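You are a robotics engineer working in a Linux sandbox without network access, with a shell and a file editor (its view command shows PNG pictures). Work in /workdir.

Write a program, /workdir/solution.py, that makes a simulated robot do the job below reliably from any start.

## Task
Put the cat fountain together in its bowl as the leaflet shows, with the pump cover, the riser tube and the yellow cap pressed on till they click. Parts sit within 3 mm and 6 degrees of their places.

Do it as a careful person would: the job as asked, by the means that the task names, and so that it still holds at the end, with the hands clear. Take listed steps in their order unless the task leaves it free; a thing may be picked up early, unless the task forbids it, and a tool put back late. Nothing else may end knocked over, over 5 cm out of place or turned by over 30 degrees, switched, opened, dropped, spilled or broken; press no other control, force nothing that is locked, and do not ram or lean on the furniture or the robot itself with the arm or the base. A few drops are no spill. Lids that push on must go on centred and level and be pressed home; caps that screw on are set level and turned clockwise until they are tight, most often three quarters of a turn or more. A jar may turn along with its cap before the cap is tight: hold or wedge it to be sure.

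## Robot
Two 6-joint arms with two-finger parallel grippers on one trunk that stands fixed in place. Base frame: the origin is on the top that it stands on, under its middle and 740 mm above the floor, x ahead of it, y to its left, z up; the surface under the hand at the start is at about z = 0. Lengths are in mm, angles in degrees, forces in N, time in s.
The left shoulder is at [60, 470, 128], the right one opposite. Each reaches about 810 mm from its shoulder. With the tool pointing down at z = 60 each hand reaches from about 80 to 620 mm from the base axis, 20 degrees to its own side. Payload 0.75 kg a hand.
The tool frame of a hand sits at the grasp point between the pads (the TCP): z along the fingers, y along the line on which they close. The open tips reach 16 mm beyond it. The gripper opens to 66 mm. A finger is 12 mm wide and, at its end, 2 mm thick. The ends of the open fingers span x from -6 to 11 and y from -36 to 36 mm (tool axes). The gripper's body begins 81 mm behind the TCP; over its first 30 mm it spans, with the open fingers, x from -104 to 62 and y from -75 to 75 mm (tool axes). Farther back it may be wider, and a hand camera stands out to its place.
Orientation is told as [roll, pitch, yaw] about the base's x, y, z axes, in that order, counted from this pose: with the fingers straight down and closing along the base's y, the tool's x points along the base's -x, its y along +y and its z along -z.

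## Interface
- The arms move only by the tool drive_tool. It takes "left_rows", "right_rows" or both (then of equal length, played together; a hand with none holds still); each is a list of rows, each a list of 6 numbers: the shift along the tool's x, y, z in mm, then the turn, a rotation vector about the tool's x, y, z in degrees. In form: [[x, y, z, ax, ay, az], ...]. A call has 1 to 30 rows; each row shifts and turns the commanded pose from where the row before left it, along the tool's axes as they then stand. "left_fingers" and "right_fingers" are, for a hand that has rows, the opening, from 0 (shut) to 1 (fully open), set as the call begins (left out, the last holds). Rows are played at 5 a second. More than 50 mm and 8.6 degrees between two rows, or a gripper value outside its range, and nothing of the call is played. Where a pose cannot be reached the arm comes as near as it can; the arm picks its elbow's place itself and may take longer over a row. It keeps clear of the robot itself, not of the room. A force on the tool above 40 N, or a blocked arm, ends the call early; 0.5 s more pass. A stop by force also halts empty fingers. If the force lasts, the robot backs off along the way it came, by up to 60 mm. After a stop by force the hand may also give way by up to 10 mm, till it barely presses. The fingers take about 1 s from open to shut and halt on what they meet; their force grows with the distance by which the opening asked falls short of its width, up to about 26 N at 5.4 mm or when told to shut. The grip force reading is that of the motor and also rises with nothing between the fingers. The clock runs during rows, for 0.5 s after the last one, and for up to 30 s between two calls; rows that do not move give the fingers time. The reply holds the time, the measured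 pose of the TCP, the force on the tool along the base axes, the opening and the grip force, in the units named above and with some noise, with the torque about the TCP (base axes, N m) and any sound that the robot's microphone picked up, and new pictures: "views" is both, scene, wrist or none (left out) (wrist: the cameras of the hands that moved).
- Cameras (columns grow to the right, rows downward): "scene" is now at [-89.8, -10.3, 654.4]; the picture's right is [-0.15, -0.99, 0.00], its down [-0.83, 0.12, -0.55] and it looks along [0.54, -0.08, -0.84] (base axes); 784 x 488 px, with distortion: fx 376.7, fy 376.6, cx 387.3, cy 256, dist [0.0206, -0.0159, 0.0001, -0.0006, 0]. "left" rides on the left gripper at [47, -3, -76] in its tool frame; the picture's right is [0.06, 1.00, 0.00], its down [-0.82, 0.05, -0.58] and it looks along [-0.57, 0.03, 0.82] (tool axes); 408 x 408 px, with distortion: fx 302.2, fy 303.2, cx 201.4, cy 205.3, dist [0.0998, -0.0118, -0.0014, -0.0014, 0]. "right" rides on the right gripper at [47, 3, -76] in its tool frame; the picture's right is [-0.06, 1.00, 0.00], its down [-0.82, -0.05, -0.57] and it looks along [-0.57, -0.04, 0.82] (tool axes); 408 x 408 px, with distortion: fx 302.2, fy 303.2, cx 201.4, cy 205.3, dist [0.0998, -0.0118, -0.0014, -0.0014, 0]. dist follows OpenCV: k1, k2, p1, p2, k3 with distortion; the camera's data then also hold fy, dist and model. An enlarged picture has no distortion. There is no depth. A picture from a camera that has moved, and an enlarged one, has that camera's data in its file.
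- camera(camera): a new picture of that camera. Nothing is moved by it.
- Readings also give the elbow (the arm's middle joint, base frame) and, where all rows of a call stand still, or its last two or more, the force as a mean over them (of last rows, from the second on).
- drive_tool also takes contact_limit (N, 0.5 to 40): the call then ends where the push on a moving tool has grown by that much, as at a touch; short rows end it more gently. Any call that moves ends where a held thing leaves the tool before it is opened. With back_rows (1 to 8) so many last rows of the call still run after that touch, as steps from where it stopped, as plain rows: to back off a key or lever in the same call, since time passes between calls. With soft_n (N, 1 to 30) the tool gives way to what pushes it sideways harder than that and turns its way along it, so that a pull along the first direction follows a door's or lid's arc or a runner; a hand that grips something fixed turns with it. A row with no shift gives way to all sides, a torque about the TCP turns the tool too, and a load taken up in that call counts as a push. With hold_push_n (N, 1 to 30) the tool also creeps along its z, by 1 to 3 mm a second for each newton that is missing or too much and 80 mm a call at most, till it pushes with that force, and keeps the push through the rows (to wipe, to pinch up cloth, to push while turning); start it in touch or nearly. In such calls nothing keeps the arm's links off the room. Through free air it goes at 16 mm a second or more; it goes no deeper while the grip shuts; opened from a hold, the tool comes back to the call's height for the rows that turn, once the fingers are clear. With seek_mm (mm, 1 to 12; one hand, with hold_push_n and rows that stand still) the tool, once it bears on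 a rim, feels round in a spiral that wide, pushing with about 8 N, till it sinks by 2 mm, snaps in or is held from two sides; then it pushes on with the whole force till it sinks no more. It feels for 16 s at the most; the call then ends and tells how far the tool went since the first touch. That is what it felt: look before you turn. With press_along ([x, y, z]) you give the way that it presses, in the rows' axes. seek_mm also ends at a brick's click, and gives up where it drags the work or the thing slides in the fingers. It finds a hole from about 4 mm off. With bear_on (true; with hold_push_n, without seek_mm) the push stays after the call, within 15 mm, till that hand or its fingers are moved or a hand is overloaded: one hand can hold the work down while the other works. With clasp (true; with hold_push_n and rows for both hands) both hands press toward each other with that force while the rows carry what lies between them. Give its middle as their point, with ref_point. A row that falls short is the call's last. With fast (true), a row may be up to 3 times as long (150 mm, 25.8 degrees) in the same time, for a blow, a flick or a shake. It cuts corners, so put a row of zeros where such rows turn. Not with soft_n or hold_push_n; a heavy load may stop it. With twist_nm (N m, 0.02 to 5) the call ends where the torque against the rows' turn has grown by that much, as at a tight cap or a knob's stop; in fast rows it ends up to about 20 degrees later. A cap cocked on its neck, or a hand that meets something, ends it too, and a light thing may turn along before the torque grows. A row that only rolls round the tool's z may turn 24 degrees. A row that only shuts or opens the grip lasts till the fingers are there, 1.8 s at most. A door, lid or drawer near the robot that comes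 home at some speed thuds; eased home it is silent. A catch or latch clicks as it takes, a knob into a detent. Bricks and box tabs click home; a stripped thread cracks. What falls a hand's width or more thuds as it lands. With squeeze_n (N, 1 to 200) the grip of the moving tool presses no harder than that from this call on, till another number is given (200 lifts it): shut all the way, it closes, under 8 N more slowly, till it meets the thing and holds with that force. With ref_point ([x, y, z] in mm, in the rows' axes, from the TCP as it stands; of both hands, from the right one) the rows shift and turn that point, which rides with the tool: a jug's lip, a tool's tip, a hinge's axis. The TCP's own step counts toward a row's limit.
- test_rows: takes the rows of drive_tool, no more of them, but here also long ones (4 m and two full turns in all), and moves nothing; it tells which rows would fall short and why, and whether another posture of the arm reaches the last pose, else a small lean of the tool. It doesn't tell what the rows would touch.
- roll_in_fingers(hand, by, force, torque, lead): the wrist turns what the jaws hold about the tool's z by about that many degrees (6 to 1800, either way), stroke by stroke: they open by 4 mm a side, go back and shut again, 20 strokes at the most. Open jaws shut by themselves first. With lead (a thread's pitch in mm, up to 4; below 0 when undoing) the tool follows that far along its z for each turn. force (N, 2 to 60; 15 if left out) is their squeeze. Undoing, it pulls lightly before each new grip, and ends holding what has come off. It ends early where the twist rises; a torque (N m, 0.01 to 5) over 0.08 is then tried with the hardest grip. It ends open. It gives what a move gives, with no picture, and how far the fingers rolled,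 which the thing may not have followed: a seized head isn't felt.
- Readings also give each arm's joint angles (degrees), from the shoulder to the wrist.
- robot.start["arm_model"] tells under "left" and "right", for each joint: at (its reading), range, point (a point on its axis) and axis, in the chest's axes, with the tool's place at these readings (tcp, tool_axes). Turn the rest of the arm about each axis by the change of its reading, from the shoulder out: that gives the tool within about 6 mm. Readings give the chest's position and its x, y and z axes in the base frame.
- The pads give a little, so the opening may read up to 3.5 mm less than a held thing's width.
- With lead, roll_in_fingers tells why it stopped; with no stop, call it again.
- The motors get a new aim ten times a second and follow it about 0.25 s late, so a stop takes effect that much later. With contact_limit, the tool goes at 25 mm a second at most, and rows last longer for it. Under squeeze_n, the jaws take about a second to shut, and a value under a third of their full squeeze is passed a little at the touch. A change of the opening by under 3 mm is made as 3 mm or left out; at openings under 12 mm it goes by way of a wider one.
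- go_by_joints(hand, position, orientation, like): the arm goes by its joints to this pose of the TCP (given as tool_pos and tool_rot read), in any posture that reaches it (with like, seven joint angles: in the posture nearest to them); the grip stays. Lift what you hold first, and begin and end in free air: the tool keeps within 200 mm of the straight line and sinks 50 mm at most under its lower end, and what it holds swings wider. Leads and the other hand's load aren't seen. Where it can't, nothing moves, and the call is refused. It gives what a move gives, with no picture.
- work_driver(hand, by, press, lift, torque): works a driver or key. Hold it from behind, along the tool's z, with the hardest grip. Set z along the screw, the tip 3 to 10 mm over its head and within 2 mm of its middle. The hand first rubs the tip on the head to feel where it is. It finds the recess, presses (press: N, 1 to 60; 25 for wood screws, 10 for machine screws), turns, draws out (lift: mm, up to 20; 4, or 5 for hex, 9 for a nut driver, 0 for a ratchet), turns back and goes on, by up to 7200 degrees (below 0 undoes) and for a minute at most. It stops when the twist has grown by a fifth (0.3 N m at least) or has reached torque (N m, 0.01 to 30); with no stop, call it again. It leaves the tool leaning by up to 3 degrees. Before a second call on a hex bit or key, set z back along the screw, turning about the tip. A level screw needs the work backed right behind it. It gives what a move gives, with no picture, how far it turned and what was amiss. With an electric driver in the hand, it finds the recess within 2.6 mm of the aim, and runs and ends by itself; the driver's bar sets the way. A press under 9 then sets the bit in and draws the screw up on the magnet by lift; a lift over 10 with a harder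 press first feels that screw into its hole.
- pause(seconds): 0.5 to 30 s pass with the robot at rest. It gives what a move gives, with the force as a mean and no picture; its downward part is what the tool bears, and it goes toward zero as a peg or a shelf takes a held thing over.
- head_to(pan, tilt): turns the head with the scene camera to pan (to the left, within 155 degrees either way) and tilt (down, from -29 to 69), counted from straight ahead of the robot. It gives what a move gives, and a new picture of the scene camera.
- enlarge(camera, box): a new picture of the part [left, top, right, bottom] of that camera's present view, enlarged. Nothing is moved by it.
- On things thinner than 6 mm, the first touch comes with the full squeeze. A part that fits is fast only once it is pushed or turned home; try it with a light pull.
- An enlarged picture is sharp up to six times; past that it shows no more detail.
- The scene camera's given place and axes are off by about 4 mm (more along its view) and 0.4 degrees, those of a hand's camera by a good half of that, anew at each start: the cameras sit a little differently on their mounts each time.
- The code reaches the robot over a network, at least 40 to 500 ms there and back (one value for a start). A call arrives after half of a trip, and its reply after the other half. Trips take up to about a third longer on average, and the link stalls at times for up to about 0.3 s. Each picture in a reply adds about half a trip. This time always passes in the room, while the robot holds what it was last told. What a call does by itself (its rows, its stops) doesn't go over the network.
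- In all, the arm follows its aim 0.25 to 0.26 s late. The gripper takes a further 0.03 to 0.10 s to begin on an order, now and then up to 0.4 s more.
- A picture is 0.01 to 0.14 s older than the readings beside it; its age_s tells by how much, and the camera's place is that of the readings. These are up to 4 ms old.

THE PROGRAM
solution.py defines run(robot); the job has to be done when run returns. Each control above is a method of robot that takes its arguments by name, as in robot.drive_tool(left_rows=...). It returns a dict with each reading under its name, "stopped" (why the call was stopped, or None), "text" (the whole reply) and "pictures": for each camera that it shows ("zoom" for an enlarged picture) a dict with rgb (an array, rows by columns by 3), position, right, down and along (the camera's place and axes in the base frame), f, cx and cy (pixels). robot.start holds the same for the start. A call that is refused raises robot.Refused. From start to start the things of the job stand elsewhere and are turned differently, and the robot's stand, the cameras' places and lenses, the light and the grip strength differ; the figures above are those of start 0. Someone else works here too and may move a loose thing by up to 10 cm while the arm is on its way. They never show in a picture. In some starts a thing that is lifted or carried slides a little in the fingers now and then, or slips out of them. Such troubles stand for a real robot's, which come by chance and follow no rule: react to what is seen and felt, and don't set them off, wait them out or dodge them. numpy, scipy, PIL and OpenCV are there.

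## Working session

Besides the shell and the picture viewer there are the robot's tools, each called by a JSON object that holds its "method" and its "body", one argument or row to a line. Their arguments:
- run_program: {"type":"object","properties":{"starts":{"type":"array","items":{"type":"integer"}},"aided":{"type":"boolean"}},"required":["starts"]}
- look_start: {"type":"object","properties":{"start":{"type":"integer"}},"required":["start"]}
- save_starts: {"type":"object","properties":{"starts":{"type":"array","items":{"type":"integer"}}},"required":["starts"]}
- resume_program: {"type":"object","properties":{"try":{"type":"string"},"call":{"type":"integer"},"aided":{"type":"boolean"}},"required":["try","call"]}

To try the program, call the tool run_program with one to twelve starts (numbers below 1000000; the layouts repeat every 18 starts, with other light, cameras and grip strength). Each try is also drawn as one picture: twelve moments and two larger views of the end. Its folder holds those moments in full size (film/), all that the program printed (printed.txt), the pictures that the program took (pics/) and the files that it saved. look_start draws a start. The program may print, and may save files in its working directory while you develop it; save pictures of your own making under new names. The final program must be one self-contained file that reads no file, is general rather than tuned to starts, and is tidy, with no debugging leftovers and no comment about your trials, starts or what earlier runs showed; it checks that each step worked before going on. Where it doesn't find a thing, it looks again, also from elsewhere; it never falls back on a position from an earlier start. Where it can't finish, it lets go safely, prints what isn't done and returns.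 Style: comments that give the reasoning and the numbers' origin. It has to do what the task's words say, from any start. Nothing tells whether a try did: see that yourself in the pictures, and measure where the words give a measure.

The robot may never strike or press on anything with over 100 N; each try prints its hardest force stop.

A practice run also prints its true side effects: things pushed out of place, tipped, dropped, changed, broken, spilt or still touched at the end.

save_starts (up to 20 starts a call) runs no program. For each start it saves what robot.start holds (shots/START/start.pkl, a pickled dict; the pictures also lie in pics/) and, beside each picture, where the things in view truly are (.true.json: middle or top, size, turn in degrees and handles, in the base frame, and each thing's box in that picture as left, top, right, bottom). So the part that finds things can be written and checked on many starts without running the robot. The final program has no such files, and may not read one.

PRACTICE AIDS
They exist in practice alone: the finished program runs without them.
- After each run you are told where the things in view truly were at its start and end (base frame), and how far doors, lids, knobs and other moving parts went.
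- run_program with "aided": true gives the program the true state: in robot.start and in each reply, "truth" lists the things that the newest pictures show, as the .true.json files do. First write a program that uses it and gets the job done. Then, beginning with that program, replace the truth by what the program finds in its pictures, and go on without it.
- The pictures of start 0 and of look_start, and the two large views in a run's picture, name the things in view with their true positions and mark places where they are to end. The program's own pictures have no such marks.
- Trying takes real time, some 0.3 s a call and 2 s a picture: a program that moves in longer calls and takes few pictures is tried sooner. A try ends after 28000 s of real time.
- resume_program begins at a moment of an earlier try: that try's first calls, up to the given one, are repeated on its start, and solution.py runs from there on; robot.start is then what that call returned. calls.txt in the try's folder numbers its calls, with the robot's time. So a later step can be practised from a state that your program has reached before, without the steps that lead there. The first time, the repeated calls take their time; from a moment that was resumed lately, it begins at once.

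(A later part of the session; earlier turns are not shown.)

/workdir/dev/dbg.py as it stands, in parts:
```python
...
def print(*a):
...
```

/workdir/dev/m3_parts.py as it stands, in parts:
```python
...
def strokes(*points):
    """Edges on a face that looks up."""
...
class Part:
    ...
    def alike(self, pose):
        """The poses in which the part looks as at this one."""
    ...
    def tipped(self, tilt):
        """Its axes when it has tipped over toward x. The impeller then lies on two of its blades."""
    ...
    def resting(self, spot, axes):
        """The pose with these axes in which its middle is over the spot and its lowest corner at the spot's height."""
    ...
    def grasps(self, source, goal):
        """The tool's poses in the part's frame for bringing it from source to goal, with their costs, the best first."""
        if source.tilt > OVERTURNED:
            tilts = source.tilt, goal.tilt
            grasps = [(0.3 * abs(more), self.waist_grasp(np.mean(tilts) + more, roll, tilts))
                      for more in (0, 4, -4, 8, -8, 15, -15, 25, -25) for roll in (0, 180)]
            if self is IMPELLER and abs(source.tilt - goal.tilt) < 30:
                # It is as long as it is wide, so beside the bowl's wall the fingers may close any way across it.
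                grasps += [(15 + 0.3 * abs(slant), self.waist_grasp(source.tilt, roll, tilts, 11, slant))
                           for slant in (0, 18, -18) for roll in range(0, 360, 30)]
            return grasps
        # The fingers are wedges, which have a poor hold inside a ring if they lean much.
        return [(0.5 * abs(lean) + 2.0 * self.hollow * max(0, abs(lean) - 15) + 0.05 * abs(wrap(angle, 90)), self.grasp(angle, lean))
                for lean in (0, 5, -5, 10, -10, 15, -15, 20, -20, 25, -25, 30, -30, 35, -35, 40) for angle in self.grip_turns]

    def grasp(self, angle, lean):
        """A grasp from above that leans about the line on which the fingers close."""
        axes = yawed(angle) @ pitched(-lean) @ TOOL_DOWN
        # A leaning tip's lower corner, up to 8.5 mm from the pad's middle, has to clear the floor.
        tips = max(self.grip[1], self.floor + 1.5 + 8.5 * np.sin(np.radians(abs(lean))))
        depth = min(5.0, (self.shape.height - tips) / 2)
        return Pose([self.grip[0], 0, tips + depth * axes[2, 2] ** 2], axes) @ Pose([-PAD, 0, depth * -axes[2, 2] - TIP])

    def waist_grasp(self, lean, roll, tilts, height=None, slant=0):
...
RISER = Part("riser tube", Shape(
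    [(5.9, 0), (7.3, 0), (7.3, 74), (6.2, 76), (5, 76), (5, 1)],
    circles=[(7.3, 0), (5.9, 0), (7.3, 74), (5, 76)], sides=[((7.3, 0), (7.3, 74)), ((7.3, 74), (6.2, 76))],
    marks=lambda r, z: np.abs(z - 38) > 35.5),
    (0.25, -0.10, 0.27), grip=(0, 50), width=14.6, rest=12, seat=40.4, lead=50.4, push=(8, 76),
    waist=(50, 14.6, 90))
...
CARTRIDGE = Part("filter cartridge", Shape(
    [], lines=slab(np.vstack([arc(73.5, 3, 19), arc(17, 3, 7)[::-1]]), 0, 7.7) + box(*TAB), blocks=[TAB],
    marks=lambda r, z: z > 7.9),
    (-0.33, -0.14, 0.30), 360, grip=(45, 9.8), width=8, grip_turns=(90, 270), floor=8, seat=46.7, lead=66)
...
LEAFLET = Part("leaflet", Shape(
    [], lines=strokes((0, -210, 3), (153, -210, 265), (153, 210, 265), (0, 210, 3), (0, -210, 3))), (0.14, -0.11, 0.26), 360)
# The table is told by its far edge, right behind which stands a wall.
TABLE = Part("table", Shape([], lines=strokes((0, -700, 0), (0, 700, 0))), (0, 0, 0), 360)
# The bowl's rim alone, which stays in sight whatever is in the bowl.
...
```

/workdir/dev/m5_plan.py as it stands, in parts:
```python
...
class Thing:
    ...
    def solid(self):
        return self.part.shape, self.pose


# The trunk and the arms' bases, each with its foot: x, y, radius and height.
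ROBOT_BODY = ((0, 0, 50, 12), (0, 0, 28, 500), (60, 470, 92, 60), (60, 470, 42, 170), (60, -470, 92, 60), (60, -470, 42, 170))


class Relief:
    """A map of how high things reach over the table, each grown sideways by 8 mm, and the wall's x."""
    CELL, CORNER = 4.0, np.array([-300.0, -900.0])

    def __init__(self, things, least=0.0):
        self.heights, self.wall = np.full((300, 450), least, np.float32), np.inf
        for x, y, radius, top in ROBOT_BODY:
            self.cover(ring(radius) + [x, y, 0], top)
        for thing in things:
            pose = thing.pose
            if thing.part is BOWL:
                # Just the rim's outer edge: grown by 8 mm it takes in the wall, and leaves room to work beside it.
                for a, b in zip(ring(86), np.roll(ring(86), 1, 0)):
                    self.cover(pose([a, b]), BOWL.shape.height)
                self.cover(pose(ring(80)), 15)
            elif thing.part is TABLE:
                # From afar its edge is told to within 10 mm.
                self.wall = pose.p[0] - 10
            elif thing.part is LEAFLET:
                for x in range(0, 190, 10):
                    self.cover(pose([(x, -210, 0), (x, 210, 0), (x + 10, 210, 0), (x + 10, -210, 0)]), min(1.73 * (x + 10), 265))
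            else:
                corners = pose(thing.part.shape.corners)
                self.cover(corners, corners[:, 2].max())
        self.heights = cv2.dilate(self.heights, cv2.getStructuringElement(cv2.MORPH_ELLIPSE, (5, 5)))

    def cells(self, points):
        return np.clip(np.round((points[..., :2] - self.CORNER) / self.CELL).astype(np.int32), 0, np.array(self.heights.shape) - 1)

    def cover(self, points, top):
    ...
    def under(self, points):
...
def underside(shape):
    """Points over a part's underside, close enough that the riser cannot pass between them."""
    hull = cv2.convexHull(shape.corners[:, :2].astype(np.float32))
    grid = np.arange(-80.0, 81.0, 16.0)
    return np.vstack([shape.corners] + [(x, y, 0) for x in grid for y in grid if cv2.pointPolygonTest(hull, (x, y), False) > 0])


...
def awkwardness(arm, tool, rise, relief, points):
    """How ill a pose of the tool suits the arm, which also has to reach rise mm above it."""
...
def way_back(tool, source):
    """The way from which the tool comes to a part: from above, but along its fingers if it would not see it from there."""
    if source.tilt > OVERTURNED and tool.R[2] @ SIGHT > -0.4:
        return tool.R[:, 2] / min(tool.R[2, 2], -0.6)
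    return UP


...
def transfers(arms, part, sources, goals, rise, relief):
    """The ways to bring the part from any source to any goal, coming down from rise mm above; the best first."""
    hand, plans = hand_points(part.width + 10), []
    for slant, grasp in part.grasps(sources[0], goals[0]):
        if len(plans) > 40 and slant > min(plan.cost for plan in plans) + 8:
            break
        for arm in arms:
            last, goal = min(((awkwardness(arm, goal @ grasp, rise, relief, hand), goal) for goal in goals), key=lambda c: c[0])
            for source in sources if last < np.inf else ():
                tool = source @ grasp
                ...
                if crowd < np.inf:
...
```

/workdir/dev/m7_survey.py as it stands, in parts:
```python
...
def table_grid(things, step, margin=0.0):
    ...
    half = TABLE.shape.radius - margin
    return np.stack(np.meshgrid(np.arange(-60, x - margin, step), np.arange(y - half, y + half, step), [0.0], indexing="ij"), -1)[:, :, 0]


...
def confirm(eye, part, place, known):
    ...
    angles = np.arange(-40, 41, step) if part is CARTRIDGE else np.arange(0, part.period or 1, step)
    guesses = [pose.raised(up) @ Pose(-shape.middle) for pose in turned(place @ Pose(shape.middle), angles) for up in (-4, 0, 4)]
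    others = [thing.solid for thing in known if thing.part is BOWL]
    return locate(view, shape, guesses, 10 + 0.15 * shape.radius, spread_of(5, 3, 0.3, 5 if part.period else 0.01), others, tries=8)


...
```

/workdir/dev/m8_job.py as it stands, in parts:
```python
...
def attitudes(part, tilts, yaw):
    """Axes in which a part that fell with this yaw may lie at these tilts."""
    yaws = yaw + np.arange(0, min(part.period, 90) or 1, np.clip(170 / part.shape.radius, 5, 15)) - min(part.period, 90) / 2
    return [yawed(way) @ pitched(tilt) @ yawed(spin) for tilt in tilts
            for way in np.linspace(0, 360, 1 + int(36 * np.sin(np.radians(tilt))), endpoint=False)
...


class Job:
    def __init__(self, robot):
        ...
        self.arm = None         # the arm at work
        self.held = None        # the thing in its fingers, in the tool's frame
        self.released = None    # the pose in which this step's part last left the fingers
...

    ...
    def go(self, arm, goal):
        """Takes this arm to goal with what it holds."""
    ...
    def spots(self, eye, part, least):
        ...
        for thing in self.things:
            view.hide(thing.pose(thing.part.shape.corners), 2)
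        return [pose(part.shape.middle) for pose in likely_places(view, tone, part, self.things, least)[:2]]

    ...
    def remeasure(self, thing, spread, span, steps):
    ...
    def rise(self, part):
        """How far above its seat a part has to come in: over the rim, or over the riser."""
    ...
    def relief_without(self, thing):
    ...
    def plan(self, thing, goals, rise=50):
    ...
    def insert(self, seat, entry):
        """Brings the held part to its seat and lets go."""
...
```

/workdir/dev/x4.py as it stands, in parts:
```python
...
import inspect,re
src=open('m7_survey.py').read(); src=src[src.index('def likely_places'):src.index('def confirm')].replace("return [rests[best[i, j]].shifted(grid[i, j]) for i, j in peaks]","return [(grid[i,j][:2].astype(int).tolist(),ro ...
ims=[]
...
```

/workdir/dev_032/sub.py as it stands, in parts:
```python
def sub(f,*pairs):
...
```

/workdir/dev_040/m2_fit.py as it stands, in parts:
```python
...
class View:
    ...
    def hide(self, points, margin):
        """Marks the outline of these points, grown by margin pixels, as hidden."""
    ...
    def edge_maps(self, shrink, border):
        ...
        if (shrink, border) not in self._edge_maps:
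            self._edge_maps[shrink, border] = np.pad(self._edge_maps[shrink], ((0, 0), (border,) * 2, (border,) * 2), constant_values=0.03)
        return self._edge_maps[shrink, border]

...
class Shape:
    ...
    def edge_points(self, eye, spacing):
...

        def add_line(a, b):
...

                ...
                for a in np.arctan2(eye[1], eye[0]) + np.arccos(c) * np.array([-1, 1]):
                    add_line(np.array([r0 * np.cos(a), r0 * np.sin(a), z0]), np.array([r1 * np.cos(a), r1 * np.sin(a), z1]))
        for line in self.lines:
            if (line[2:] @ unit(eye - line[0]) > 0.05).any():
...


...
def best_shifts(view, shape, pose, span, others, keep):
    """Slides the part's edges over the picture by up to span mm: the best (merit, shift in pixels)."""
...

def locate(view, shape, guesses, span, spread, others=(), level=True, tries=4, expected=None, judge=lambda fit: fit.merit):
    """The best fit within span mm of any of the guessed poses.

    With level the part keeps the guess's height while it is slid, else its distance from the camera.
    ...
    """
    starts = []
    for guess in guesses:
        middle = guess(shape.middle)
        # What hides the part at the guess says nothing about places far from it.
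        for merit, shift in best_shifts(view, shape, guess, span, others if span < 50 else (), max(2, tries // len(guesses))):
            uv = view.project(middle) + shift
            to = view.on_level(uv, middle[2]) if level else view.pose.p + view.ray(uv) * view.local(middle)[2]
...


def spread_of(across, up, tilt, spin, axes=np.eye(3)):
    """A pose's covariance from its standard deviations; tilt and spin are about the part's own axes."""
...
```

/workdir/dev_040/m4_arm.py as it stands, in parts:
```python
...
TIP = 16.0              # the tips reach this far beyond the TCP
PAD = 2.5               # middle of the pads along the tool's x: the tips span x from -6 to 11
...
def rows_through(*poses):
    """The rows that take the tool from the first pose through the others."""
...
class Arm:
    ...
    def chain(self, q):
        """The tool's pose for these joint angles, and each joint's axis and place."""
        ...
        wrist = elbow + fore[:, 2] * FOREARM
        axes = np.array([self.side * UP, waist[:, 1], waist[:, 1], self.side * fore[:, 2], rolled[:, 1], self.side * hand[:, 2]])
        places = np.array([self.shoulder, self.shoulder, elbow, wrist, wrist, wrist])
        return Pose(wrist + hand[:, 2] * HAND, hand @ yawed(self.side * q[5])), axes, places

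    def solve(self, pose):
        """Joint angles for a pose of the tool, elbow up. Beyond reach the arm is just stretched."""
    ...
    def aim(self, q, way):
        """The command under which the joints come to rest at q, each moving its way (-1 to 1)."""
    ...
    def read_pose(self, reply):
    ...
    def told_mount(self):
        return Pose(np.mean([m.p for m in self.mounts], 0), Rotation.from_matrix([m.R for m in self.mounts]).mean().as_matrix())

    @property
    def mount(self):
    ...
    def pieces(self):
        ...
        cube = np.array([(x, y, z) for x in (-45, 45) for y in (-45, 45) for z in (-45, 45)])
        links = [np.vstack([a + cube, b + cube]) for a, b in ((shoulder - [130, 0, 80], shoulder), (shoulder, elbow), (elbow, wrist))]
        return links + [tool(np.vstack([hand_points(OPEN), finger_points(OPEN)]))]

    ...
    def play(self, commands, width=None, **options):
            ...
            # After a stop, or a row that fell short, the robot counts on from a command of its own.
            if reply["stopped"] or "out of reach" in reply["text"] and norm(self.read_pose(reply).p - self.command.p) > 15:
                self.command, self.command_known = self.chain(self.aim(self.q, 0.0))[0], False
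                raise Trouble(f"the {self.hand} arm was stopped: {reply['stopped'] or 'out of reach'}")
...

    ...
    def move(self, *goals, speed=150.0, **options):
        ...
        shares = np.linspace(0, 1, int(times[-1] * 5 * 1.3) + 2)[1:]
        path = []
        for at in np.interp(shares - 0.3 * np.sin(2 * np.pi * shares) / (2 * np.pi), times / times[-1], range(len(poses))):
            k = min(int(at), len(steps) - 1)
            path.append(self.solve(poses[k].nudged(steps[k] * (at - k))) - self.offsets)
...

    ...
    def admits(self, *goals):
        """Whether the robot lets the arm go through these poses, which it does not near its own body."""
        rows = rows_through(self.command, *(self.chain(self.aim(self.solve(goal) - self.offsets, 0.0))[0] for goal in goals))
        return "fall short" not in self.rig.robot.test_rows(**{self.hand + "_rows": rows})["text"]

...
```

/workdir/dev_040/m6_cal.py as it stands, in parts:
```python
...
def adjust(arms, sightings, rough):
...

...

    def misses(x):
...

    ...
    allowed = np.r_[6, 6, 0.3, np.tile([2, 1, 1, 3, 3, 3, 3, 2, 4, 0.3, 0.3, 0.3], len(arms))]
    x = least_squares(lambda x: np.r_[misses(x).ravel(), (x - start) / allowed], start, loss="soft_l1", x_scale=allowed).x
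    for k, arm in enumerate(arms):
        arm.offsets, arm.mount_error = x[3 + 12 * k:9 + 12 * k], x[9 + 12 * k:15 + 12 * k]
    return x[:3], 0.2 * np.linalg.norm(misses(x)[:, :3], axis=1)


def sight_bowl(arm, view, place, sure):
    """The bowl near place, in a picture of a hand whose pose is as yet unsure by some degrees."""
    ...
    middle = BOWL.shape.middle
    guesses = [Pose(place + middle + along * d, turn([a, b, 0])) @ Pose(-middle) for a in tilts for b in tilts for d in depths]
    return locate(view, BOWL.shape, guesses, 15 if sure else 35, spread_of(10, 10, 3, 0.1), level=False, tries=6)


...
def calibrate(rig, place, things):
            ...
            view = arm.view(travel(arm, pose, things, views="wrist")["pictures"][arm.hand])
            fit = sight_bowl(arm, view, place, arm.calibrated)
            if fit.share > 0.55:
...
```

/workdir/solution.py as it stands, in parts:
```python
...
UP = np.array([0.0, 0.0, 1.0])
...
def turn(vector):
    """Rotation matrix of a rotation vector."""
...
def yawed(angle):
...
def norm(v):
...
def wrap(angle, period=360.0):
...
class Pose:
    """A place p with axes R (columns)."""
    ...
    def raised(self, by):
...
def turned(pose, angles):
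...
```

```bash
cd /workdir/dev; sed -n 231,480p m8_job.py
```

```text
        top = max([0] + [thing.pose(thing.part.shape.corners)[:, 2].max() for thing in self.things if thing.part is not LEAFLET
                         and norm((thing.pose(thing.part.shape.middle) - place)[:2]) < 50 + shape.radius + thing.part.shape.radius])
        for arm in sorted(self.rig.arms, key=lambda arm: norm(place - arm.shoulder)):
            pose = viewpoint(arm, place + UP * (0.7 * top - 30), Relief(self.things), -24, 0, 0, 190 + shape.radius / 2)
            if pose is not None:
                break
        else:
            return Fit(self.released)
        self.go(arm, pose)
        view = arm.look(place + UP * top / 2, 70 + shape.radius)
        blur_others(view, part, wood_tone(arm.look()))
        for thing in self.things:
            if thing.part is part:
                view.hide(thing.pose(shape.corners), 0)
        solids, best = [thing.solid for thing in self.built], Fit(self.released)

        def judge(fit):
            return fit.evidence if self.has_room(Thing(part, fit.pose)) else -np.inf

        # Dropped over its seat, a part mostly slides into it.
        seat = self.seat_like(part, self.released)
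        if norm((seat(shape.middle) - place)[:2]) < 70:
            steps = [nudges(UP, (0,), yaws_of(part, 4 if part is CARTRIDGE else 45))]
            best = max(best, self.sight_near(part, seat, 4, steps, (2, 1.5, 2, 3)), key=judge)
        for groups in falls(part):
            for tilts in () if self.convinces(part, best) else groups:
                guesses = [part.resting(place + UP * level, axes) for axes in attitudes(part, tilts, self.released.yaw)
                           for level in np.arange(0, top + 1, 8 if tilts == (0,) else 16)]
                rough = locate(view, shape, guesses, 70, spread_of(5, 5, 4, 4), solids, tries=40, judge=judge)
                note("rough", part.name, rough, rough.pose.p, round(rough.pose.tilt))
                # Only a chamfer tells a lying riser's top from its foot.
                poses = [rough.pose, part.upended(rough.pose)] if part is RISER and any(tilts) else [rough.pose]
                for pose in poses if rough.share > PLAUSIBLE else ():
                    steps = [nudges(self.sight_line(pose), (-6, -3, 0, 3, 6), yaws_of(part, 4), leaning(4))]
                    best = max(best, self.sight_near(part, pose, 6, steps), key=judge)
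        return best

    def convinces(self, part, fit):
        """Whether the search can end. A fit needs less where it shows the part in its seat."""
        return fit.share > (CLEAR if self.sits(Thing(part, fit.pose)) else FOUND)

    def has_room(self, thing):
        """Whether the thing can be there; a fit to the edges of some other part lies inside that."""
        # A picture may tell the height 5 mm too low.
        corners = thing.pose.raised(5)(thing.part.shape.corners)
        inside = max(other.part.shape.contains(other.pose.inv()(corners)).mean() for other in self.things)
        return self.sits(thing, 9, 8) or corners[:, 2].min() > 0 and inside < 0.1

    def sight_line(self, pose):
        return unit(pose.p - (self.arm.pose @ self.arm.mount).p)

    def sight_near(self, part, pose, span, steps, spread=(5, 4, 2, 4)):
        """Fits a part that is not yet fitted."""
        spread = spread_of(*spread[:3], spread[3] if part.period else 0.01, pose.R)
        fit = measure(self.arm, part.shape, pose, spread, span, steps, self.built)
        note("near", part.name, fit, pose)
        return fit

    def sight_loose(self, thing, span):
        part, way = thing.part, self.sight_line(thing.pose)
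        steps = [nudges(way, (-4, 0, 4), yaws_of(part, 6)), nudges(way, (-12, -8, 0, 8, 12), yaws_of(part, 25))]
        fit = self.sight_near(part, thing.pose, span, steps if span > 4 else [nudges(way, (0,))], (5, 4, 0.7, 4))
        # An overturned part shows the camera its shaded side.
        if fit.share < (PLAUSIBLE if thing.pose.tilt < OVERTURNED else 0.25):
            self.loose.remove(thing)
            raise Trouble(f"the {part.name} is not where it was")
        thing.pose = fit.pose.upright() if fit.pose.tilt < 3 else fit.pose

    def check_hold(self):
        """Measures how the part sits in the fingers: it may have slid or turned in them."""
        arm, part = self.arm, self.held.part
        tilts = [arm.pose.R[:, 1] * angle for angle in (0, -5, 5, -10, 10, -16, 16)]
        steps = [nudges(-UP, (0, 3, 6, -3)), nudges(-UP, (0, 4, 8, 12, -4), yaws_of(part, 8), tilts)]
        fit = self.sight_near(part, arm.pose @ self.held.pose, 4, steps, (2, 3, 2, 2))
        if fit.share < 0.3:
            raise Trouble(f"the {part.name} does not sit in the fingers")
        self.held.pose = arm.pose.inv() @ fit.pose

    def inspect(self, part, seat):
        """The pose in which the part has come to rest."""
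        steps = [nudges(UP, (0,), yaws_of(part, 4 if part is CARTRIDGE else 45)),
                 nudges(UP, (0, 4, 8, 13, -4), yaws_of(part, 6), leaning(10)), nudges(UP, (8, 13, 18), [0], ring(22))]
        fit = self.sight_near(part, seat, 4, steps, (2, 1.5, 2, 3))
        if fit.share < PLAUSIBLE:
            raise Trouble(f"the {part.name} is not to be seen in its place")
        return fit.pose

    def remeasure(self, thing, spread, span, steps):
        # A part that went askew may lie on top of it.
        others = [other for other in self.things if other is not thing and norm((other.pose.p - thing.pose.p)[:2]) < 80]
        fit = measure(self.arm, thing.part.shape, thing.pose, spread, span, steps, others)
        note("sight", thing.part.name, fit, thing.pose)
        if fit.share < PLAUSIBLE:
            raise Trouble(f"the {thing.part.name} is not where it was")
        return fit.pose

    def sight_frame(self, frame):
        """Takes the whole fountain to be where the hand's camera sees this thing of it."""
        steps = [nudges(self.sight_line(frame.pose), (-2.5, 0, 2.5), yaws_of(frame.part, most)) for most in (0, 15)]
        pose = self.remeasure(frame, spread_of(3, 2, 0.3, 2 if frame.part.period else 0.01), 6, steps)
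        self.shift_fountain(pose(frame.part.shape.middle) - frame.pose(frame.part.shape.middle))

    def sight_under(self, under):
        """The pump has play in the bowl, and the riser on it may lean by 3 degrees."""
        part = under.part
        steps = [nudges(UP, (0,), yaws_of(part, most), leaning(2.5)[:None if part is RISER else 1]) for most in (2, 90)]
        under.pose.p[2] = self.built[0].pose.p[2] + part.seat
        under.pose = self.remeasure(under, spread_of(1.5, 0.4, 2 if part is RISER else 0.5, 2 if part.period else 0.01), 4, steps)

    def sight(self, plan, part, under):
        """Measures the fountain from where the hand will be with the part, so that the arm's errors cancel.

        Returns the part's seat, and its pose as it first meets the thing under.
        """
        self.check_bowl()
        self.go(plan.arm, (plan.goal @ plan.grasp).raised(self.rise(part) if part is CARTRIDGE else part.lead - part.seat + 20))
        # A wide thing tells its distance best: that is the bowl, till the dish covers it.
        self.sight_frame(self.last(DISH if part in (FLOWER, CAP) else BOWL))
        if under.part is not BOWL:
            self.sight_under(under)
        seat = self.seat_like(part, plan.goal)
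        entry = seat.raised(part.lead - part.seat)
        if part is not CARTRIDGE:
            entry.p[:2] = under.pose([0, 0, under.part.shape.height])[:2]
        # The carrier and the dish end in the middle of the bowl; the others stay on what they met.
        return seat if part in (CARRIER, DISH) else entry.raised(part.seat - part.lead), entry

    # Planning

    def seats(self, part):
        """The poses that are right for the part."""
        place = self.built[0].pose.p + UP * part.seat
        if part is CARTRIDGE:
            # Half a millimetre out from the rib leaves it the same play all round.
            sides = [Pose(place, yawed(self.last(CARRIER).pose.yaw + angle)) @ Pose([0.6, 0, 0]) for angle in (90, 270)]
            taken = [thing.pose.yaw for thing in self.built if thing.part is CARTRIDGE]
            return [side for side in sides if all(abs(wrap(side.yaw - yaw)) > 90 for yaw in taken)]
        if part in (DISH, FLOWER):
            # As on the leaflet, the slots are in line with the rib and the petals with the slots.
            yaw = self.last(CARRIER if part is DISH else DISH).pose.yaw
            return turned(Pose(place), yaw + np.arange(0, 360, 30))
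        return turned(Pose(place), range(0, 360, 15))

    def seat_like(self, part, pose):
        """Of the part's seats, the one that is turned most like this pose."""
        return min(self.seats(part), key=lambda seat: abs(wrap(seat.yaw - pose.yaw)))

    def rise(self, part):
        """How far above its seat a part has to come in: over the rim, or over the riser."""
        top = max(thing.pose.p[2] + thing.part.shape.height for thing in self.built)
        return max(part.lead + 20, top + 14) - part.seat

    def relief_without(self, thing):
        return Relief([other for other in self.things if other is not thing])

    def plan(self, thing, goals, rise=50):
        plans = transfers(self.rig.arms, thing.part, thing.part.alike(thing.pose), goals, rise, self.relief_without(thing))
        return next(filter(self.allows, plans[:60]), None)

    def allows(self, plan):
        """Asks the robot about picks near its trunk or the arm's base."""
        arm, tool = plan.arm, plan.source @ plan.grasp
        if norm(tool.p[:2]) > 230 and norm((tool.p - arm.shoulder)[:2]) > 230:
            return True
        self.choose(arm)
        out = unit((tool.p - arm.shoulder) * [1, 1, 0])
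        before = Pose(arm.shoulder + 260 * out + UP * 80, tool.R)
        # Each pose is tried 4 mm to the worse, for the survey is not exact.
        worse = -4 * (unit(tool.p * [1, 1, 0]) if norm(tool.p[:2]) < 230 else out)
        return arm.admits(before, tool.raised(60).shifted(worse), tool.shifted(worse))

    def bare_places(self, thing, near, tilt=0.0, apart=55):
        """For ten spots of bare table with room for the thing and the fingers, the nearest first, its poses there."""
        relief, room = self.relief_without(thing), max(thing.part.shape.radius, thing.part.shape.height / 2) + 22
        spots = table_grid(self.things, 20.0, room + 20).reshape(-1, 3)
        disc = np.vstack([ring(radius) for radius in np.arange(room, 0, -12)])
        bare = (relief.under(spots[:, None] + disc).max(1) == 0) & (spots[:, 0] > 100)
        if self.holder is not None:
            # The holder is as pale as the table and may be turned any way: it reaches 84 mm from the riser.
            bare &= np.linalg.norm((spots - self.holder)[:, :2], axis=1) > 84 + room
        chosen = []
        for spot in sorted(spots[bare], key=lambda spot: norm(spot - near)):
            if len(chosen) < 10 and all(norm(spot - other) > apart for other in chosen):
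                chosen.append(spot)
        return [[thing.part.resting(spot, yawed(way) @ thing.part.tipped(tilt)) for way in range(0, 360, 15)] for spot in chosen]

    def relay(self, thing, goals, rise, apart=55):
        """The first half of the best way to the goals by a stop on the table, and a cost for all of it."""
        part, relief, options = thing.part, self.relief_without(thing), []
        tilt = part.nearest_rest(thing.pose.tilt)
        for stops in self.bare_places(thing, np.array([220.0, 0, 0]), tilt, apart):
            costs = {}
            for plan in transfers(self.rig.arms, part, stops, goals, rise, relief):
                costs.setdefault(plan.source, plan.cost)
            good = [pose for stop in costs if costs[stop] < min(costs.values()) + 6 for pose in part.alike(stop)[:1 if tilt else None]]
            first = good and self.plan(thing, good[:48])
            if first:
                # Only the second half needs to be exact; the stop itself counts for 12.
                options.append((0.3 * first.cost + 12 + min(costs.values()), first))
        return min(options, key=lambda option: option[0], default=(np.inf, None))

    # Handling

    def pick(self, plan, thing):
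        """Takes the thing and lifts it."""
        arm, part, thing.pose = plan.arm, thing.part, plan.source
        tool = thing.pose @ plan.grasp
        clear = thing.pose(part.shape.corners)[:, 2].max() - tool(finger_points(part.width))[:, 2].min() + 12
        back = way_back(tool, thing.pose)
        self.go(arm, tool.shifted(back * (clear + 35)))
        self.sight_loose(thing, 14)
        plan.source = thing.pose
        if not self.allows(plan):
            raise Trouble(f"the {part.name} is too near the robot for this grip")
        arm.move((thing.pose @ plan.grasp).shifted(back * clear), speed=80, width=plan.opening)
        self.sight_loose(thing, 4)
        tool = thing.pose @ plan.grasp
        arm.move(tool.raised(4), speed=40)
        arm.line_up(np.zeros(3), tool.p, within=0.8)
        arm.dip(arm.pose.p[2] - tool.p[2])
        arm.fingers(OPEN if part.hollow else 0)
        note("grip", arm.pose.minus(tool)[:3], arm.width, part.width)
        self.loose.remove(thing)
        self.held = Thing(part, arm.pose.inv() @ thing.pose)
        if not part.fills(arm.width):
            self.let_go()
            raise Trouble(f"the fingers missed the {part.name}")
        # Closing fingers bring the part to their middle.
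        self.held.pose.p[1] -= self.held.pose([part.grip[0], 0, part.grip[1]])[1]
        arm.move(arm.pose.raised(25), speed=50)
        self.check_hold()

    def give_up_hold(self):
        if self.held:
            self.released, self.held = self.arm.pose @ self.held.pose, None

    def let_go(self):
        """Opens the fingers, only a little at first for the sake of what is beside them, and rises."""
        arm = self.arm
        slack = arm.width + (-11 if self.held and self.held.part.hollow else 11)
        self.give_up_hold()
        if not arm.command_known:
            arm.jump(arm.pose)
        arm.fingers(slack)
        arm.move(arm.pose.raised(35), speed=50)
        arm.fingers(OPEN)

    def set_down(self, pose):
        """Puts the held part on the table."""
        arm, part, lift = self.arm, self.held.part, -1.5
```

```bash
cd /workdir/dev; sed -n 481,700p m8_job.py
```

```text
        self.go(arm, (pose @ self.held.pose.inv()).raised(40))
        try:
            self.check_hold()
        except Trouble:
            # It hangs lower than it was taken, by an amount that the camera cannot tell.
            lift = 8
        arm.move((pose @ self.held.pose.inv()).raised(lift), speed=30)
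        self.loose.append(Thing(part, pose))
        self.let_go()
        return self.loose[-1]

    def stand_up(self, thing):
        """Rights an overturned part by quarter turns: the hand takes it leaning one way and sets it down leaning the other."""
        for _ in range(5):
            if thing.pose.tilt < OVERTURNED:
                return
            tilt = thing.part.waist[2] if thing.pose.tilt > 120 else 0
            goals = sum(self.bare_places(thing, thing.pose.p * [1, 1, 0], tilt, 110)[:6], [])
            plan = goals and (self.plan(thing, goals) or self.relay(thing, goals[::2], 50, 130)[1])
            if not plan:
                break
            note("TURN", plan.arm.hand, round(plan.cost), round(180 - plan.grasp.tilt), round(plan.goal.tilt), plan.goal.p)
            self.pick(plan, thing)
            thing = self.set_down(plan.goal)
        raise Trouble(f"the {thing.part.name} is overturned and cannot be stood up")

    def lower(self, seat, entry):
        """Lines the held part up and lowers it toward its seat. Tells whether it went in."""
        arm, part, held = self.arm, self.held.part, self.held.pose
        tool, lead = seat @ held.inv(), part.lead - part.seat
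        if min(arm.ease(tool), arm.ease(tool.raised(lead + 5))) < -3:
            raise Trouble(f"the {part.name} sits too badly in the fingers")

        def height():
            return (arm.pose @ held).p[2] - seat.p[2]

        point = part.shape.middle * [1, 1, 0]
        arm.move((entry @ held.inv()).raised(5), speed=30)
        arm.line_up(held(point), entry(point))
        arm.dip(height() - lead + 3)
        note("lined up", (arm.pose @ held).minus(entry))
        # Where the fingertips would meet something first, the part falls the last few millimetres.
        tips = tool(finger_points(part.width))[:, 2].min() - (seat.p[2] - part.seat)
        end = max(-2.0, part.stop + 1 - tips)
        # The first 10 mm show whether it is in, at under 10 N if it is not.
        for stage in [lead - 10, end] if lead - 10 > end + 5 else [end]:
            arm.move(tool.shifted((entry.p - seat.p) * stage / lead), speed=25)
            note("down", round(stage, 1), (arm.pose @ held).minus(seat), arm.force)
            if height() > max(stage, 0) + 4.5:
                return False
        return True

    def insert(self, seat, entry):
        """Brings the held part to its seat and lets go."""
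        arm, part = self.arm, self.held.part
        self.go(arm, (seat @ self.held.pose.inv()).raised(self.rise(part)))
        self.check_bowl()
        ahead = 2.0 * unit(arm.pose.R[:, 0] * [1, 1, 0])
        # What fails twice is likely mismeasured, and most so along the camera's line of sight.
        for shift in (0 * ahead, 0 * ahead, ahead, -ahead, np.cross(UP, ahead), np.cross(ahead, UP)):
            arm.move((entry @ self.held.pose.inv()).raised(20), speed=60)
            arm.jump(arm.pose)
            self.check_hold()
            if self.lower(seat.shifted(shift), entry.shifted(shift)):
                return self.let_go()
        raise Trouble(f"the {part.name} does not go in")

    def pusher(self, thing):
        """The arm, the pose of its tool and the point of its tips for pressing on the thing's top."""
        relief, options = self.relief_without(thing), []
        for arm in self.rig.arms:
            for lean in range(0, 36, 5):
                for roll in (0, 45, -45, 90, -90):
                    axes = arm.facing(thing.pose.p, lean, roll)
                    # Leaning tips touch with their lower corner.
                    point = np.array([PAD - 6 * np.tanh(20 * axes[2, 0]), 0, TIP])
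                    tool = Pose(thing.pose([0, 0, thing.part.push[1]]), axes) @ Pose(-point)
                    options.append((lean + awkwardness(arm, tool, 40, relief, hand_points(OPEN)), arm, tool, point))
        cost, arm, tool, point = min(options, key=lambda option: option[0])
        if cost == np.inf:
            raise Trouble(f"no hand can press on the {thing.part.name}")
        return arm, tool, point

    def push(self, thing):
        """Presses a part home, ever harder. The fingertips bear on its top: gripped, it would slide up them."""
        part, (width, height) = thing.part, thing.part.push
        arm, tool, point = self.pusher(thing)
        self.go(arm, tool.raised(40))
        thing.pose = self.inspect(part, thing.pose)
        # The last of these forces comes close to the robot's stop at 40 N.
        for force in (18, 24, 30, 34):
            if not self.needs_push(thing):
                return
            # A picture tells distance worst, but the top's height is known: about 1 mm above where it clicks.
            top = thing.pose([0, 0, height])
            way = self.sight_line(Pose(top))
            top += way / way[2] * np.clip(self.built[0].pose.p[2] + part.seat + height + 1 - top[2], -3, 3)
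            tool = tool.shifted(top - tool(point))
            arm.move(tool.raised(part.shape.height - height + 15), speed=60, width=width)
            arm.move(tool.raised(6), speed=30)
            arm.line_up(point, top)
            arm.dip(arm.pose(point)[2] - top[2] + 3)
            note("push", force, arm.hand, round(180 - tool.tilt), arm.pose(point) - top, arm.force)
            arm.press(top, force)
            note("pushed", arm.pose(point) - top)
            arm.move(arm.pose.raised(30), speed=50)
            arm.move(tool.raised(35), speed=20, width=OPEN)
            arm.jump(arm.pose)
            thing.pose = self.inspect(part, thing.pose)
        if part is RISER and self.sits(thing) and not self.clicked:
            # Upside down it goes on just as well, but has no catch.
            thing.pose = part.upended(thing.pose)

    def sits(self, thing, above=4.5, tilt=4.5):
        """Whether the thing is in its place. The seats leave under 3 mm of play; the rest is for the camera's errors."""
        seat = self.seat_like(thing.part, thing.pose)
        off = thing.pose(thing.part.shape.middle) - seat(thing.part.shape.middle)
        return norm(off[:2]) < 5 and -4.5 < off[2] < above and thing.pose.tilt < tilt

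    def is_home(self, thing):
        return self.sits(thing) and (self.clicked or not thing.part.push)

    def needs_push(self, thing):
        return thing.part.push and self.sits(thing, 9, 8) and not self.is_home(thing)

    def accept(self, thing):
        """Counts the thing as fitted if it is in its place, and has clicked where it should."""
        if self.needs_push(thing):
            self.push(thing)
        if not self.is_home(thing):
            return False
        self.loose.remove(thing)
        self.built.append(thing)
        self.released, self.snaps = None, self.rig.snaps
        return True

    def add(self, part, under):
        """Fetches the part and fits it."""
        if self.missing(part) and self.released:
            self.retrieve(part)
        if self.missing(part):
            self.look_around(part)
        for thing in self.lying(part):
            if self.accept(thing):
                return
            self.stand_up(thing)
        seats, rise = self.seats(part), self.rise(part)
        # Of two cartridges the more awkward one goes first, while it has the choice of sides; but one
        # that lies askew in the fountain goes before all.
        plan, thing = max(((self.plan(thing, seats, rise), thing) for thing in self.lying(part)),
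                          key=lambda option: (option[1].pose.p[2] > 30, option[0].cost if option[0] else -1))
        # Off its holder the riser stands unsafely, so it makes a stop only if it has to.
        if plan is None or plan.cost > 15 and part is not RISER:
            cost, first = self.relay(thing, seats, rise)
            note("RELAY", part.name, plan and round(plan.cost), cost)
            if cost < (plan.cost if plan else np.inf):
                self.pick(first, thing)
                thing = self.set_down(first.goal)
                plan = self.plan(thing, seats, rise)
        if plan is None:
            raise Trouble(f"no hand can bring the {part.name} to its place")
        note("PLAN", part.name, plan.arm.hand, round(plan.cost), round(180 - plan.grasp.tilt))
        seat, entry = self.sight(plan, part, self.last(under))
        self.pick(plan, thing)
        self.insert(seat, entry)
        self.loose.append(Thing(part, self.inspect(part, seat)))
        if not self.accept(self.loose[-1]):
            raise Trouble(f"the {part.name} is not seated")

    def free_hand(self):
        """Puts down what the hand still holds, and opens it."""
        arm = self.arm
        if self.held and not self.held.part.fills(arm.width):
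            self.give_up_hold()
        if arm is None or arm.width > OPEN - 3:
            return
        if self.held:
            thing, grasp = Thing(self.held.part, arm.pose @ self.held.pose), self.held.pose.inv()
            relief, near = self.relief_without(thing), (arm.shoulder + 0.6 * (thing.pose.p - arm.shoulder)) * [1, 1, 0]
            for poses in self.bare_places(thing, near, thing.part.nearest_rest(thing.pose.tilt)):
                costs = [awkwardness(arm, pose @ grasp, 50, relief, hand_points(OPEN)) for pose in poses]
                if min(costs) < np.inf:
                    self.set_down(poses[np.argmin(costs)])
                    return
        self.let_go()


def run(robot):
    job = Job(robot)
    troubles = 0
    while job.steps_left and troubles < PATIENCE:
        try:
            if not job.built:
                job.prepare()
            elif troubles:
                job.free_hand()
                job.survey()
            job.add(*job.steps_left[0])
            troubles = 0
        except (Trouble, robot.Refused) as trouble:
            print(f"Trouble: {trouble}")
            troubles += 1
    try:
        job.free_hand()
        job.park()
    except (Trouble, robot.Refused) as trouble:
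        print(f"Trouble: {trouble}")
    if job.steps_left:
        print("Not fitted:", ", ".join(part.name for part, _ in job.steps_left))
    else:
        print("The fountain is put together.")
```

```bash
cd /workdir/dev; cp -r /workdir/dev /workdir/dev_050; cat > /tmp/tidy.py <<'EOF'
from sub import *
sub('m2_fit.py',
("""            self._edge_maps[shrink, border] = np.pad(self._edge_maps[shrink], ((0, 0), (border,) * 2, (border,) * 2), constant_values=0.03)
""","""            pads = (0, 0), (border, border), (border, border)
            self._edge_maps[shrink, border] = np.pad(self._edge_maps[shrink], pads, constant_values=0.03)
"""),
("""                    add_line(np.array([r0 * np.cos(a), r0 * np.sin(a), z0]), np.array([r1 * np.cos(a), r1 * np.sin(a), z1]))
""","""                    out = np.array([np.cos(a), np.sin(a), 0])
                    add_line(r0 * out + z0 * UP, r1 * out + z1 * UP)
"""),
("""def locate(view, shape, guesses, span, spread, others=(), level=True, tries=4, expected=None, judge=lambda fit: fit.merit):
""","""def locate(view, shape, guesses, span, spread, others=(), level=True, tries=4, expected=None,
           judge=lambda fit: fit.merit):
"""),
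("""    starts = []
    for guess in guesses:
        middle = guess(shape.middle)
        # What hides the part at the guess says nothing about places far from it.
        for merit, shift in best_shifts(view, shape, guess, span, others if span < 50 else (), max(2, tries // len(guesses))):
""","""    starts, keep = [], max(2, tries // len(guesses))
    for guess in guesses:
        middle = guess(shape.middle)
        # What hides the part at the guess says nothing about places far from it.
        for merit, shift in best_shifts(view, shape, guess, span, others if span < 50 else (), keep):
"""))
sub('m3_parts.py',
('''"""The tool's poses in the part's frame for bringing it from source to goal, with their costs, the best first."""''',
 '''"""Costs and poses of the tool (part's frame) for bringing it from source to goal, the best first."""'''),
("""        return [(0.5 * abs(lean) + 2.0 * self.hollow * max(0, abs(lean) - 15) + 0.05 * abs(wrap(angle, 90)), self.grasp(angle, lean))
                for lean in (0, 5, -5, 10, -10, 15, -15, 20, -20, 25, -25, 30, -30, 35, -35, 40) for angle in self.grip_turns]
""","""        leans = [(0.5 * abs(lean) + 2.0 * self.hollow * max(0, abs(lean) - 15), lean)
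                 for lean in (0, 5, -5, 10, -10, 15, -15, 20, -20, 25, -25, 30, -30, 35, -35, 40)]
        return [(cost + 0.05 * abs(wrap(angle, 90)), self.grasp(angle, lean))
                for cost, lean in leans for angle in self.grip_turns]
"""),
("""        return Pose([self.grip[0], 0, tips + depth * axes[2, 2] ** 2], axes) @ Pose([-PAD, 0, depth * -axes[2, 2] - TIP])
""","""        pads = Pose([self.grip[0], 0, tips + depth * axes[2, 2] ** 2], axes)
        return pads @ Pose([-PAD, 0, depth * -axes[2, 2] - TIP])
"""),
("""    [], lines=strokes((0, -210, 3), (153, -210, 265), (153, 210, 265), (0, 210, 3), (0, -210, 3))), (0.14, -0.11, 0.26), 360)
""","""    [], lines=strokes((0, -210, 3), (153, -210, 265), (153, 210, 265), (0, 210, 3), (0, -210, 3))),
    (0.14, -0.11, 0.26), 360)
"""))
sub('m4_arm.py',
("""        axes = np.array([self.side * UP, waist[:, 1], waist[:, 1], self.side * fore[:, 2], rolled[:, 1], self.side * hand[:, 2]])
""","""        axes = np.array([self.side * UP, waist[:, 1], waist[:, 1],
                         self.side * fore[:, 2], rolled[:, 1], self.side * hand[:, 2]])
"""),
("""        return Pose(np.mean([m.p for m in self.mounts], 0), Rotation.from_matrix([m.R for m in self.mounts]).mean().as_matrix())
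""","""        axes = Rotation.from_matrix([mount.R for mount in self.mounts]).mean().as_matrix()
        return Pose(np.mean([mount.p for mount in self.mounts], 0), axes)
"""),
("""        links = [np.vstack([a + cube, b + cube]) for a, b in ((shoulder - [130, 0, 80], shoulder), (shoulder, elbow), (elbow, wrist))]
""","""        joints = shoulder - [130, 0, 80], shoulder, elbow, wrist
        links = [np.vstack([a + cube, b + cube]) for a, b in zip(joints, joints[1:])]
"""),
("""            if reply["stopped"] or "out of reach" in reply["text"] and norm(self.read_pose(reply).p - self.command.p) > 15:
""","""            short = "out of reach" in reply["text"] and norm(self.read_pose(reply).p - self.command.p) > 15
            if reply["stopped"] or short:
"""),
("""        path = []
        for at in np.interp(shares - 0.3 * np.sin(2 * np.pi * shares) / (2 * np.pi), times / times[-1], range(len(poses))):
""","""        shares -= 0.3 * np.sin(2 * np.pi * shares) / (2 * np.pi)
        path = []
        for at in np.interp(shares, times / times[-1], range(len(poses))):
"""),
("""        rows = rows_through(self.command, *(self.chain(self.aim(self.solve(goal) - self.offsets, 0.0))[0] for goal in goals))
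""","""        commands = [self.chain(self.aim(self.solve(goal) - self.offsets, 0.0))[0] for goal in goals]
        rows = rows_through(self.command, *commands)
"""))
sub('m5_plan.py',
("""ROBOT_BODY = ((0, 0, 50, 12), (0, 0, 28, 500), (60, 470, 92, 60), (60, 470, 42, 170), (60, -470, 92, 60), (60, -470, 42, 170))
""","""ROBOT_BODY = ((0, 0, 50, 12), (0, 0, 28, 500),
              (60, 470, 92, 60), (60, 470, 42, 170), (60, -470, 92, 60), (60, -470, 42, 170))
"""),
("""                    self.cover(pose([(x, -210, 0), (x, 210, 0), (x + 10, 210, 0), (x + 10, -210, 0)]), min(1.73 * (x + 10), 265))
""","""                    strip = [(x, -210, 0), (x, 210, 0), (x + 10, 210, 0), (x + 10, -210, 0)]
                    self.cover(pose(strip), min(1.73 * (x + 10), 265))
"""),
("""        return np.clip(np.round((points[..., :2] - self.CORNER) / self.CELL).astype(np.int32), 0, np.array(self.heights.shape) - 1)
""","""        cells = np.round((points[..., :2] - self.CORNER) / self.CELL).astype(np.int32)
        return np.clip(cells, 0, np.array(self.heights.shape) - 1)
"""),
("""    return np.vstack([shape.corners] + [(x, y, 0) for x in grid for y in grid if cv2.pointPolygonTest(hull, (x, y), False) > 0])
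""","""    inner = [(x, y, 0) for x in grid for y in grid if cv2.pointPolygonTest(hull, (x, y), False) > 0]
    return np.vstack([shape.corners] + inner)
"""),
('''"""The way from which the tool comes to a part: from above, but along its fingers if it would not see it from there."""''',
 '''"""The way from which the tool comes to a part: from above, or along its fingers if only that shows the part."""'''),
("""            last, goal = min(((awkwardness(arm, goal @ grasp, rise, relief, hand), goal) for goal in goals), key=lambda c: c[0])
""","""            costs = [awkwardness(arm, goal @ grasp, rise, relief, hand) for goal in goals]
            last, goal = min(costs), goals[np.argmin(costs)]
"""))
sub('m6_cal.py',
("""    x = least_squares(lambda x: np.r_[misses(x).ravel(), (x - start) / allowed], start, loss="soft_l1", x_scale=allowed).x
""","""    x = least_squares(lambda x: np.r_[misses(x).ravel(), (x - start) / allowed], start,
                      loss="soft_l1", x_scale=allowed).x
"""),
("def sight_bowl(arm, view, place, sure):","def sight_bowl(view, place, sure):"),
("sight_bowl(arm, view, place, arm.calibrated)","sight_bowl(view, place, arm.calibrated)"),
("""    guesses = [Pose(place + middle + along * d, turn([a, b, 0])) @ Pose(-middle) for a in tilts for b in tilts for d in depths]
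""","""    guesses = [Pose(place + middle + along * d, turn([a, b, 0])) @ Pose(-middle)
               for a in tilts for b in tilts for d in depths]
"""))
sub('m7_survey.py',
("""    return np.stack(np.meshgrid(np.arange(-60, x - margin, step), np.arange(y - half, y + half, step), [0.0], indexing="ij"), -1)[:, :, 0]
""","""    xs, ys = np.meshgrid(np.arange(-60, x - margin, step), np.arange(y - half, y + half, step), indexing="ij")
    return np.dstack([xs, ys, 0 * xs])
"""),
("""    guesses = [pose.raised(up) @ Pose(-shape.middle) for pose in turned(place @ Pose(shape.middle), angles) for up in (-4, 0, 4)]
""","""    guesses = [pose.raised(up) @ Pose(-shape.middle)
               for pose in turned(place @ Pose(shape.middle), angles) for up in (-4, 0, 4)]
"""),
("""    return locate(view, shape, guesses, 10 + 0.15 * shape.radius, spread_of(5, 3, 0.3, 5 if part.period else 0.01), others, tries=8)
""","""    spread = spread_of(5, 3, 0.3, 5 if part.period else 0.01)
    return locate(view, shape, guesses, 10 + 0.15 * shape.radius, spread, others, tries=8)
"""))
sub('m8_job.py',
("""        self.held = None        # the thing""","""        self.held = None        # the thing"""),
("""    yaws = yaw + np.arange(0, min(part.period, 90) or 1, np.clip(170 / part.shape.radius, 5, 15)) - min(part.period, 90) / 2
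""","""    span = min(part.period, 90)
    yaws = yaw + np.arange(0, span or 1, np.clip(170 / part.shape.radius, 5, 15)) - span / 2
"""),
("""        top = max([0] + [thing.pose(thing.part.shape.corners)[:, 2].max() for thing in self.things if thing.part is not LEAFLET
                         and norm((thing.pose(thing.part.shape.middle) - place)[:2]) < 50 + shape.radius + thing.part.shape.radius])
""","""        near = [thing for thing in self.things if thing.part is not LEAFLET
                and norm((thing.middle - place)[:2]) < 50 + shape.radius + thing.part.shape.radius]
        top = max([0] + [thing.corners[:, 2].max() for thing in near])
"""),
("""        under.pose = self.remeasure(under, spread_of(1.5, 0.4, 2 if part is RISER else 0.5, 2 if part.period else 0.01), 4, steps)
""","""        spread = spread_of(1.5, 0.4, 2 if part is RISER else 0.5, 2 if part.period else 0.01)
        under.pose = self.remeasure(under, spread, 4, steps)
"""),
("""        self.go(plan.arm, (plan.goal @ plan.grasp).raised(self.rise(part) if part is CARTRIDGE else part.lead - part.seat + 20))
""","""        above = self.rise(part) if part is CARTRIDGE else part.lead - part.seat + 20
        self.go(plan.arm, (plan.goal @ plan.grasp).raised(above))
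"""),
("""        plans = transfers(self.rig.arms, thing.part, thing.part.alike(thing.pose), goals, rise, self.relief_without(thing))
""","""        sources = thing.part.alike(thing.pose)
        plans = transfers(self.rig.arms, thing.part, sources, goals, rise, self.relief_without(thing))
"""),
("""        return [[thing.part.resting(spot, yawed(way) @ thing.part.tipped(tilt)) for way in range(0, 360, 15)] for spot in chosen]
""","""        lies = [yawed(way) @ thing.part.tipped(tilt) for way in range(0, 360, 15)]
        return [[thing.part.resting(spot, axes) for axes in lies] for spot in chosen]
"""),
("""            good = [pose for stop in costs if costs[stop] < min(costs.values()) + 6 for pose in part.alike(stop)[:1 if tilt else None]]
""","""            good = [pose for stop in costs if costs[stop] < min(costs.values()) + 6
                    for pose in ([stop] if tilt else part.alike(stop))]
"""),
('''"""Rights an overturned part by quarter turns: the hand takes it leaning one way and sets it down leaning the other."""''',
 '''"""Rights an overturned part by quarter turns: the hand takes it leaning one way and ends leaning the other."""'''),
("""        """+'''"""Whether the thing is in its place. The seats leave under 3 mm of play; the rest is for the camera's errors."""''',
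 """        """+'''"""Whether the thing is in its place. The seats leave under 3 mm of play; the rest is the camera's error."""'''),
)
sub('m5_plan.py',("""        return self.part.shape, self.pose
""","""        return self.part.shape, self.pose

    @property
    def middle(self):
        return self.pose(self.part.shape.middle)

    @property
    def corners(self):
        return self.pose(self.part.shape.corners)
"""),
("""                corners = pose(thing.part.shape.corners)
                self.cover(corners, corners[:, 2].max())
""","""                self.cover(thing.corners, thing.corners[:, 2].max())
"""))
sub('m7_survey.py',("view.hide(thing.pose(thing.part.shape.corners), 2)","view.hide(thing.corners, 2)"))
sub('m8_job.py',("view.hide(thing.pose(thing.part.shape.corners), 2)","view.hide(thing.corners, 2)"),
("view.hide(thing.pose(shape.corners), 0)","view.hide(thing.corners, 0)"),
("corners = thing.pose.raised(5)(thing.part.shape.corners)","corners = thing.corners + 5 * UP"),
("pose(frame.part.shape.middle) - frame.pose(frame.part.shape.middle)","pose(frame.part.shape.middle) - frame.middle"),
("clear = thing.pose(part.shape.corners)[:, 2].max()","clear = thing.corners[:, 2].max()"),
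("off = thing.pose(thing.part.shape.middle) - seat(","off = thing.middle - seat("))
EOF
PYTHONPATH=. python3 /tmp/tidy.py; python3 final.py; python3 - <<'EOF'
import sys; sys.path.insert(0,'/workdir')
import solution
print('ok')
EOF
```

```text
undefined {'speed'}
2039 lines
ok
```

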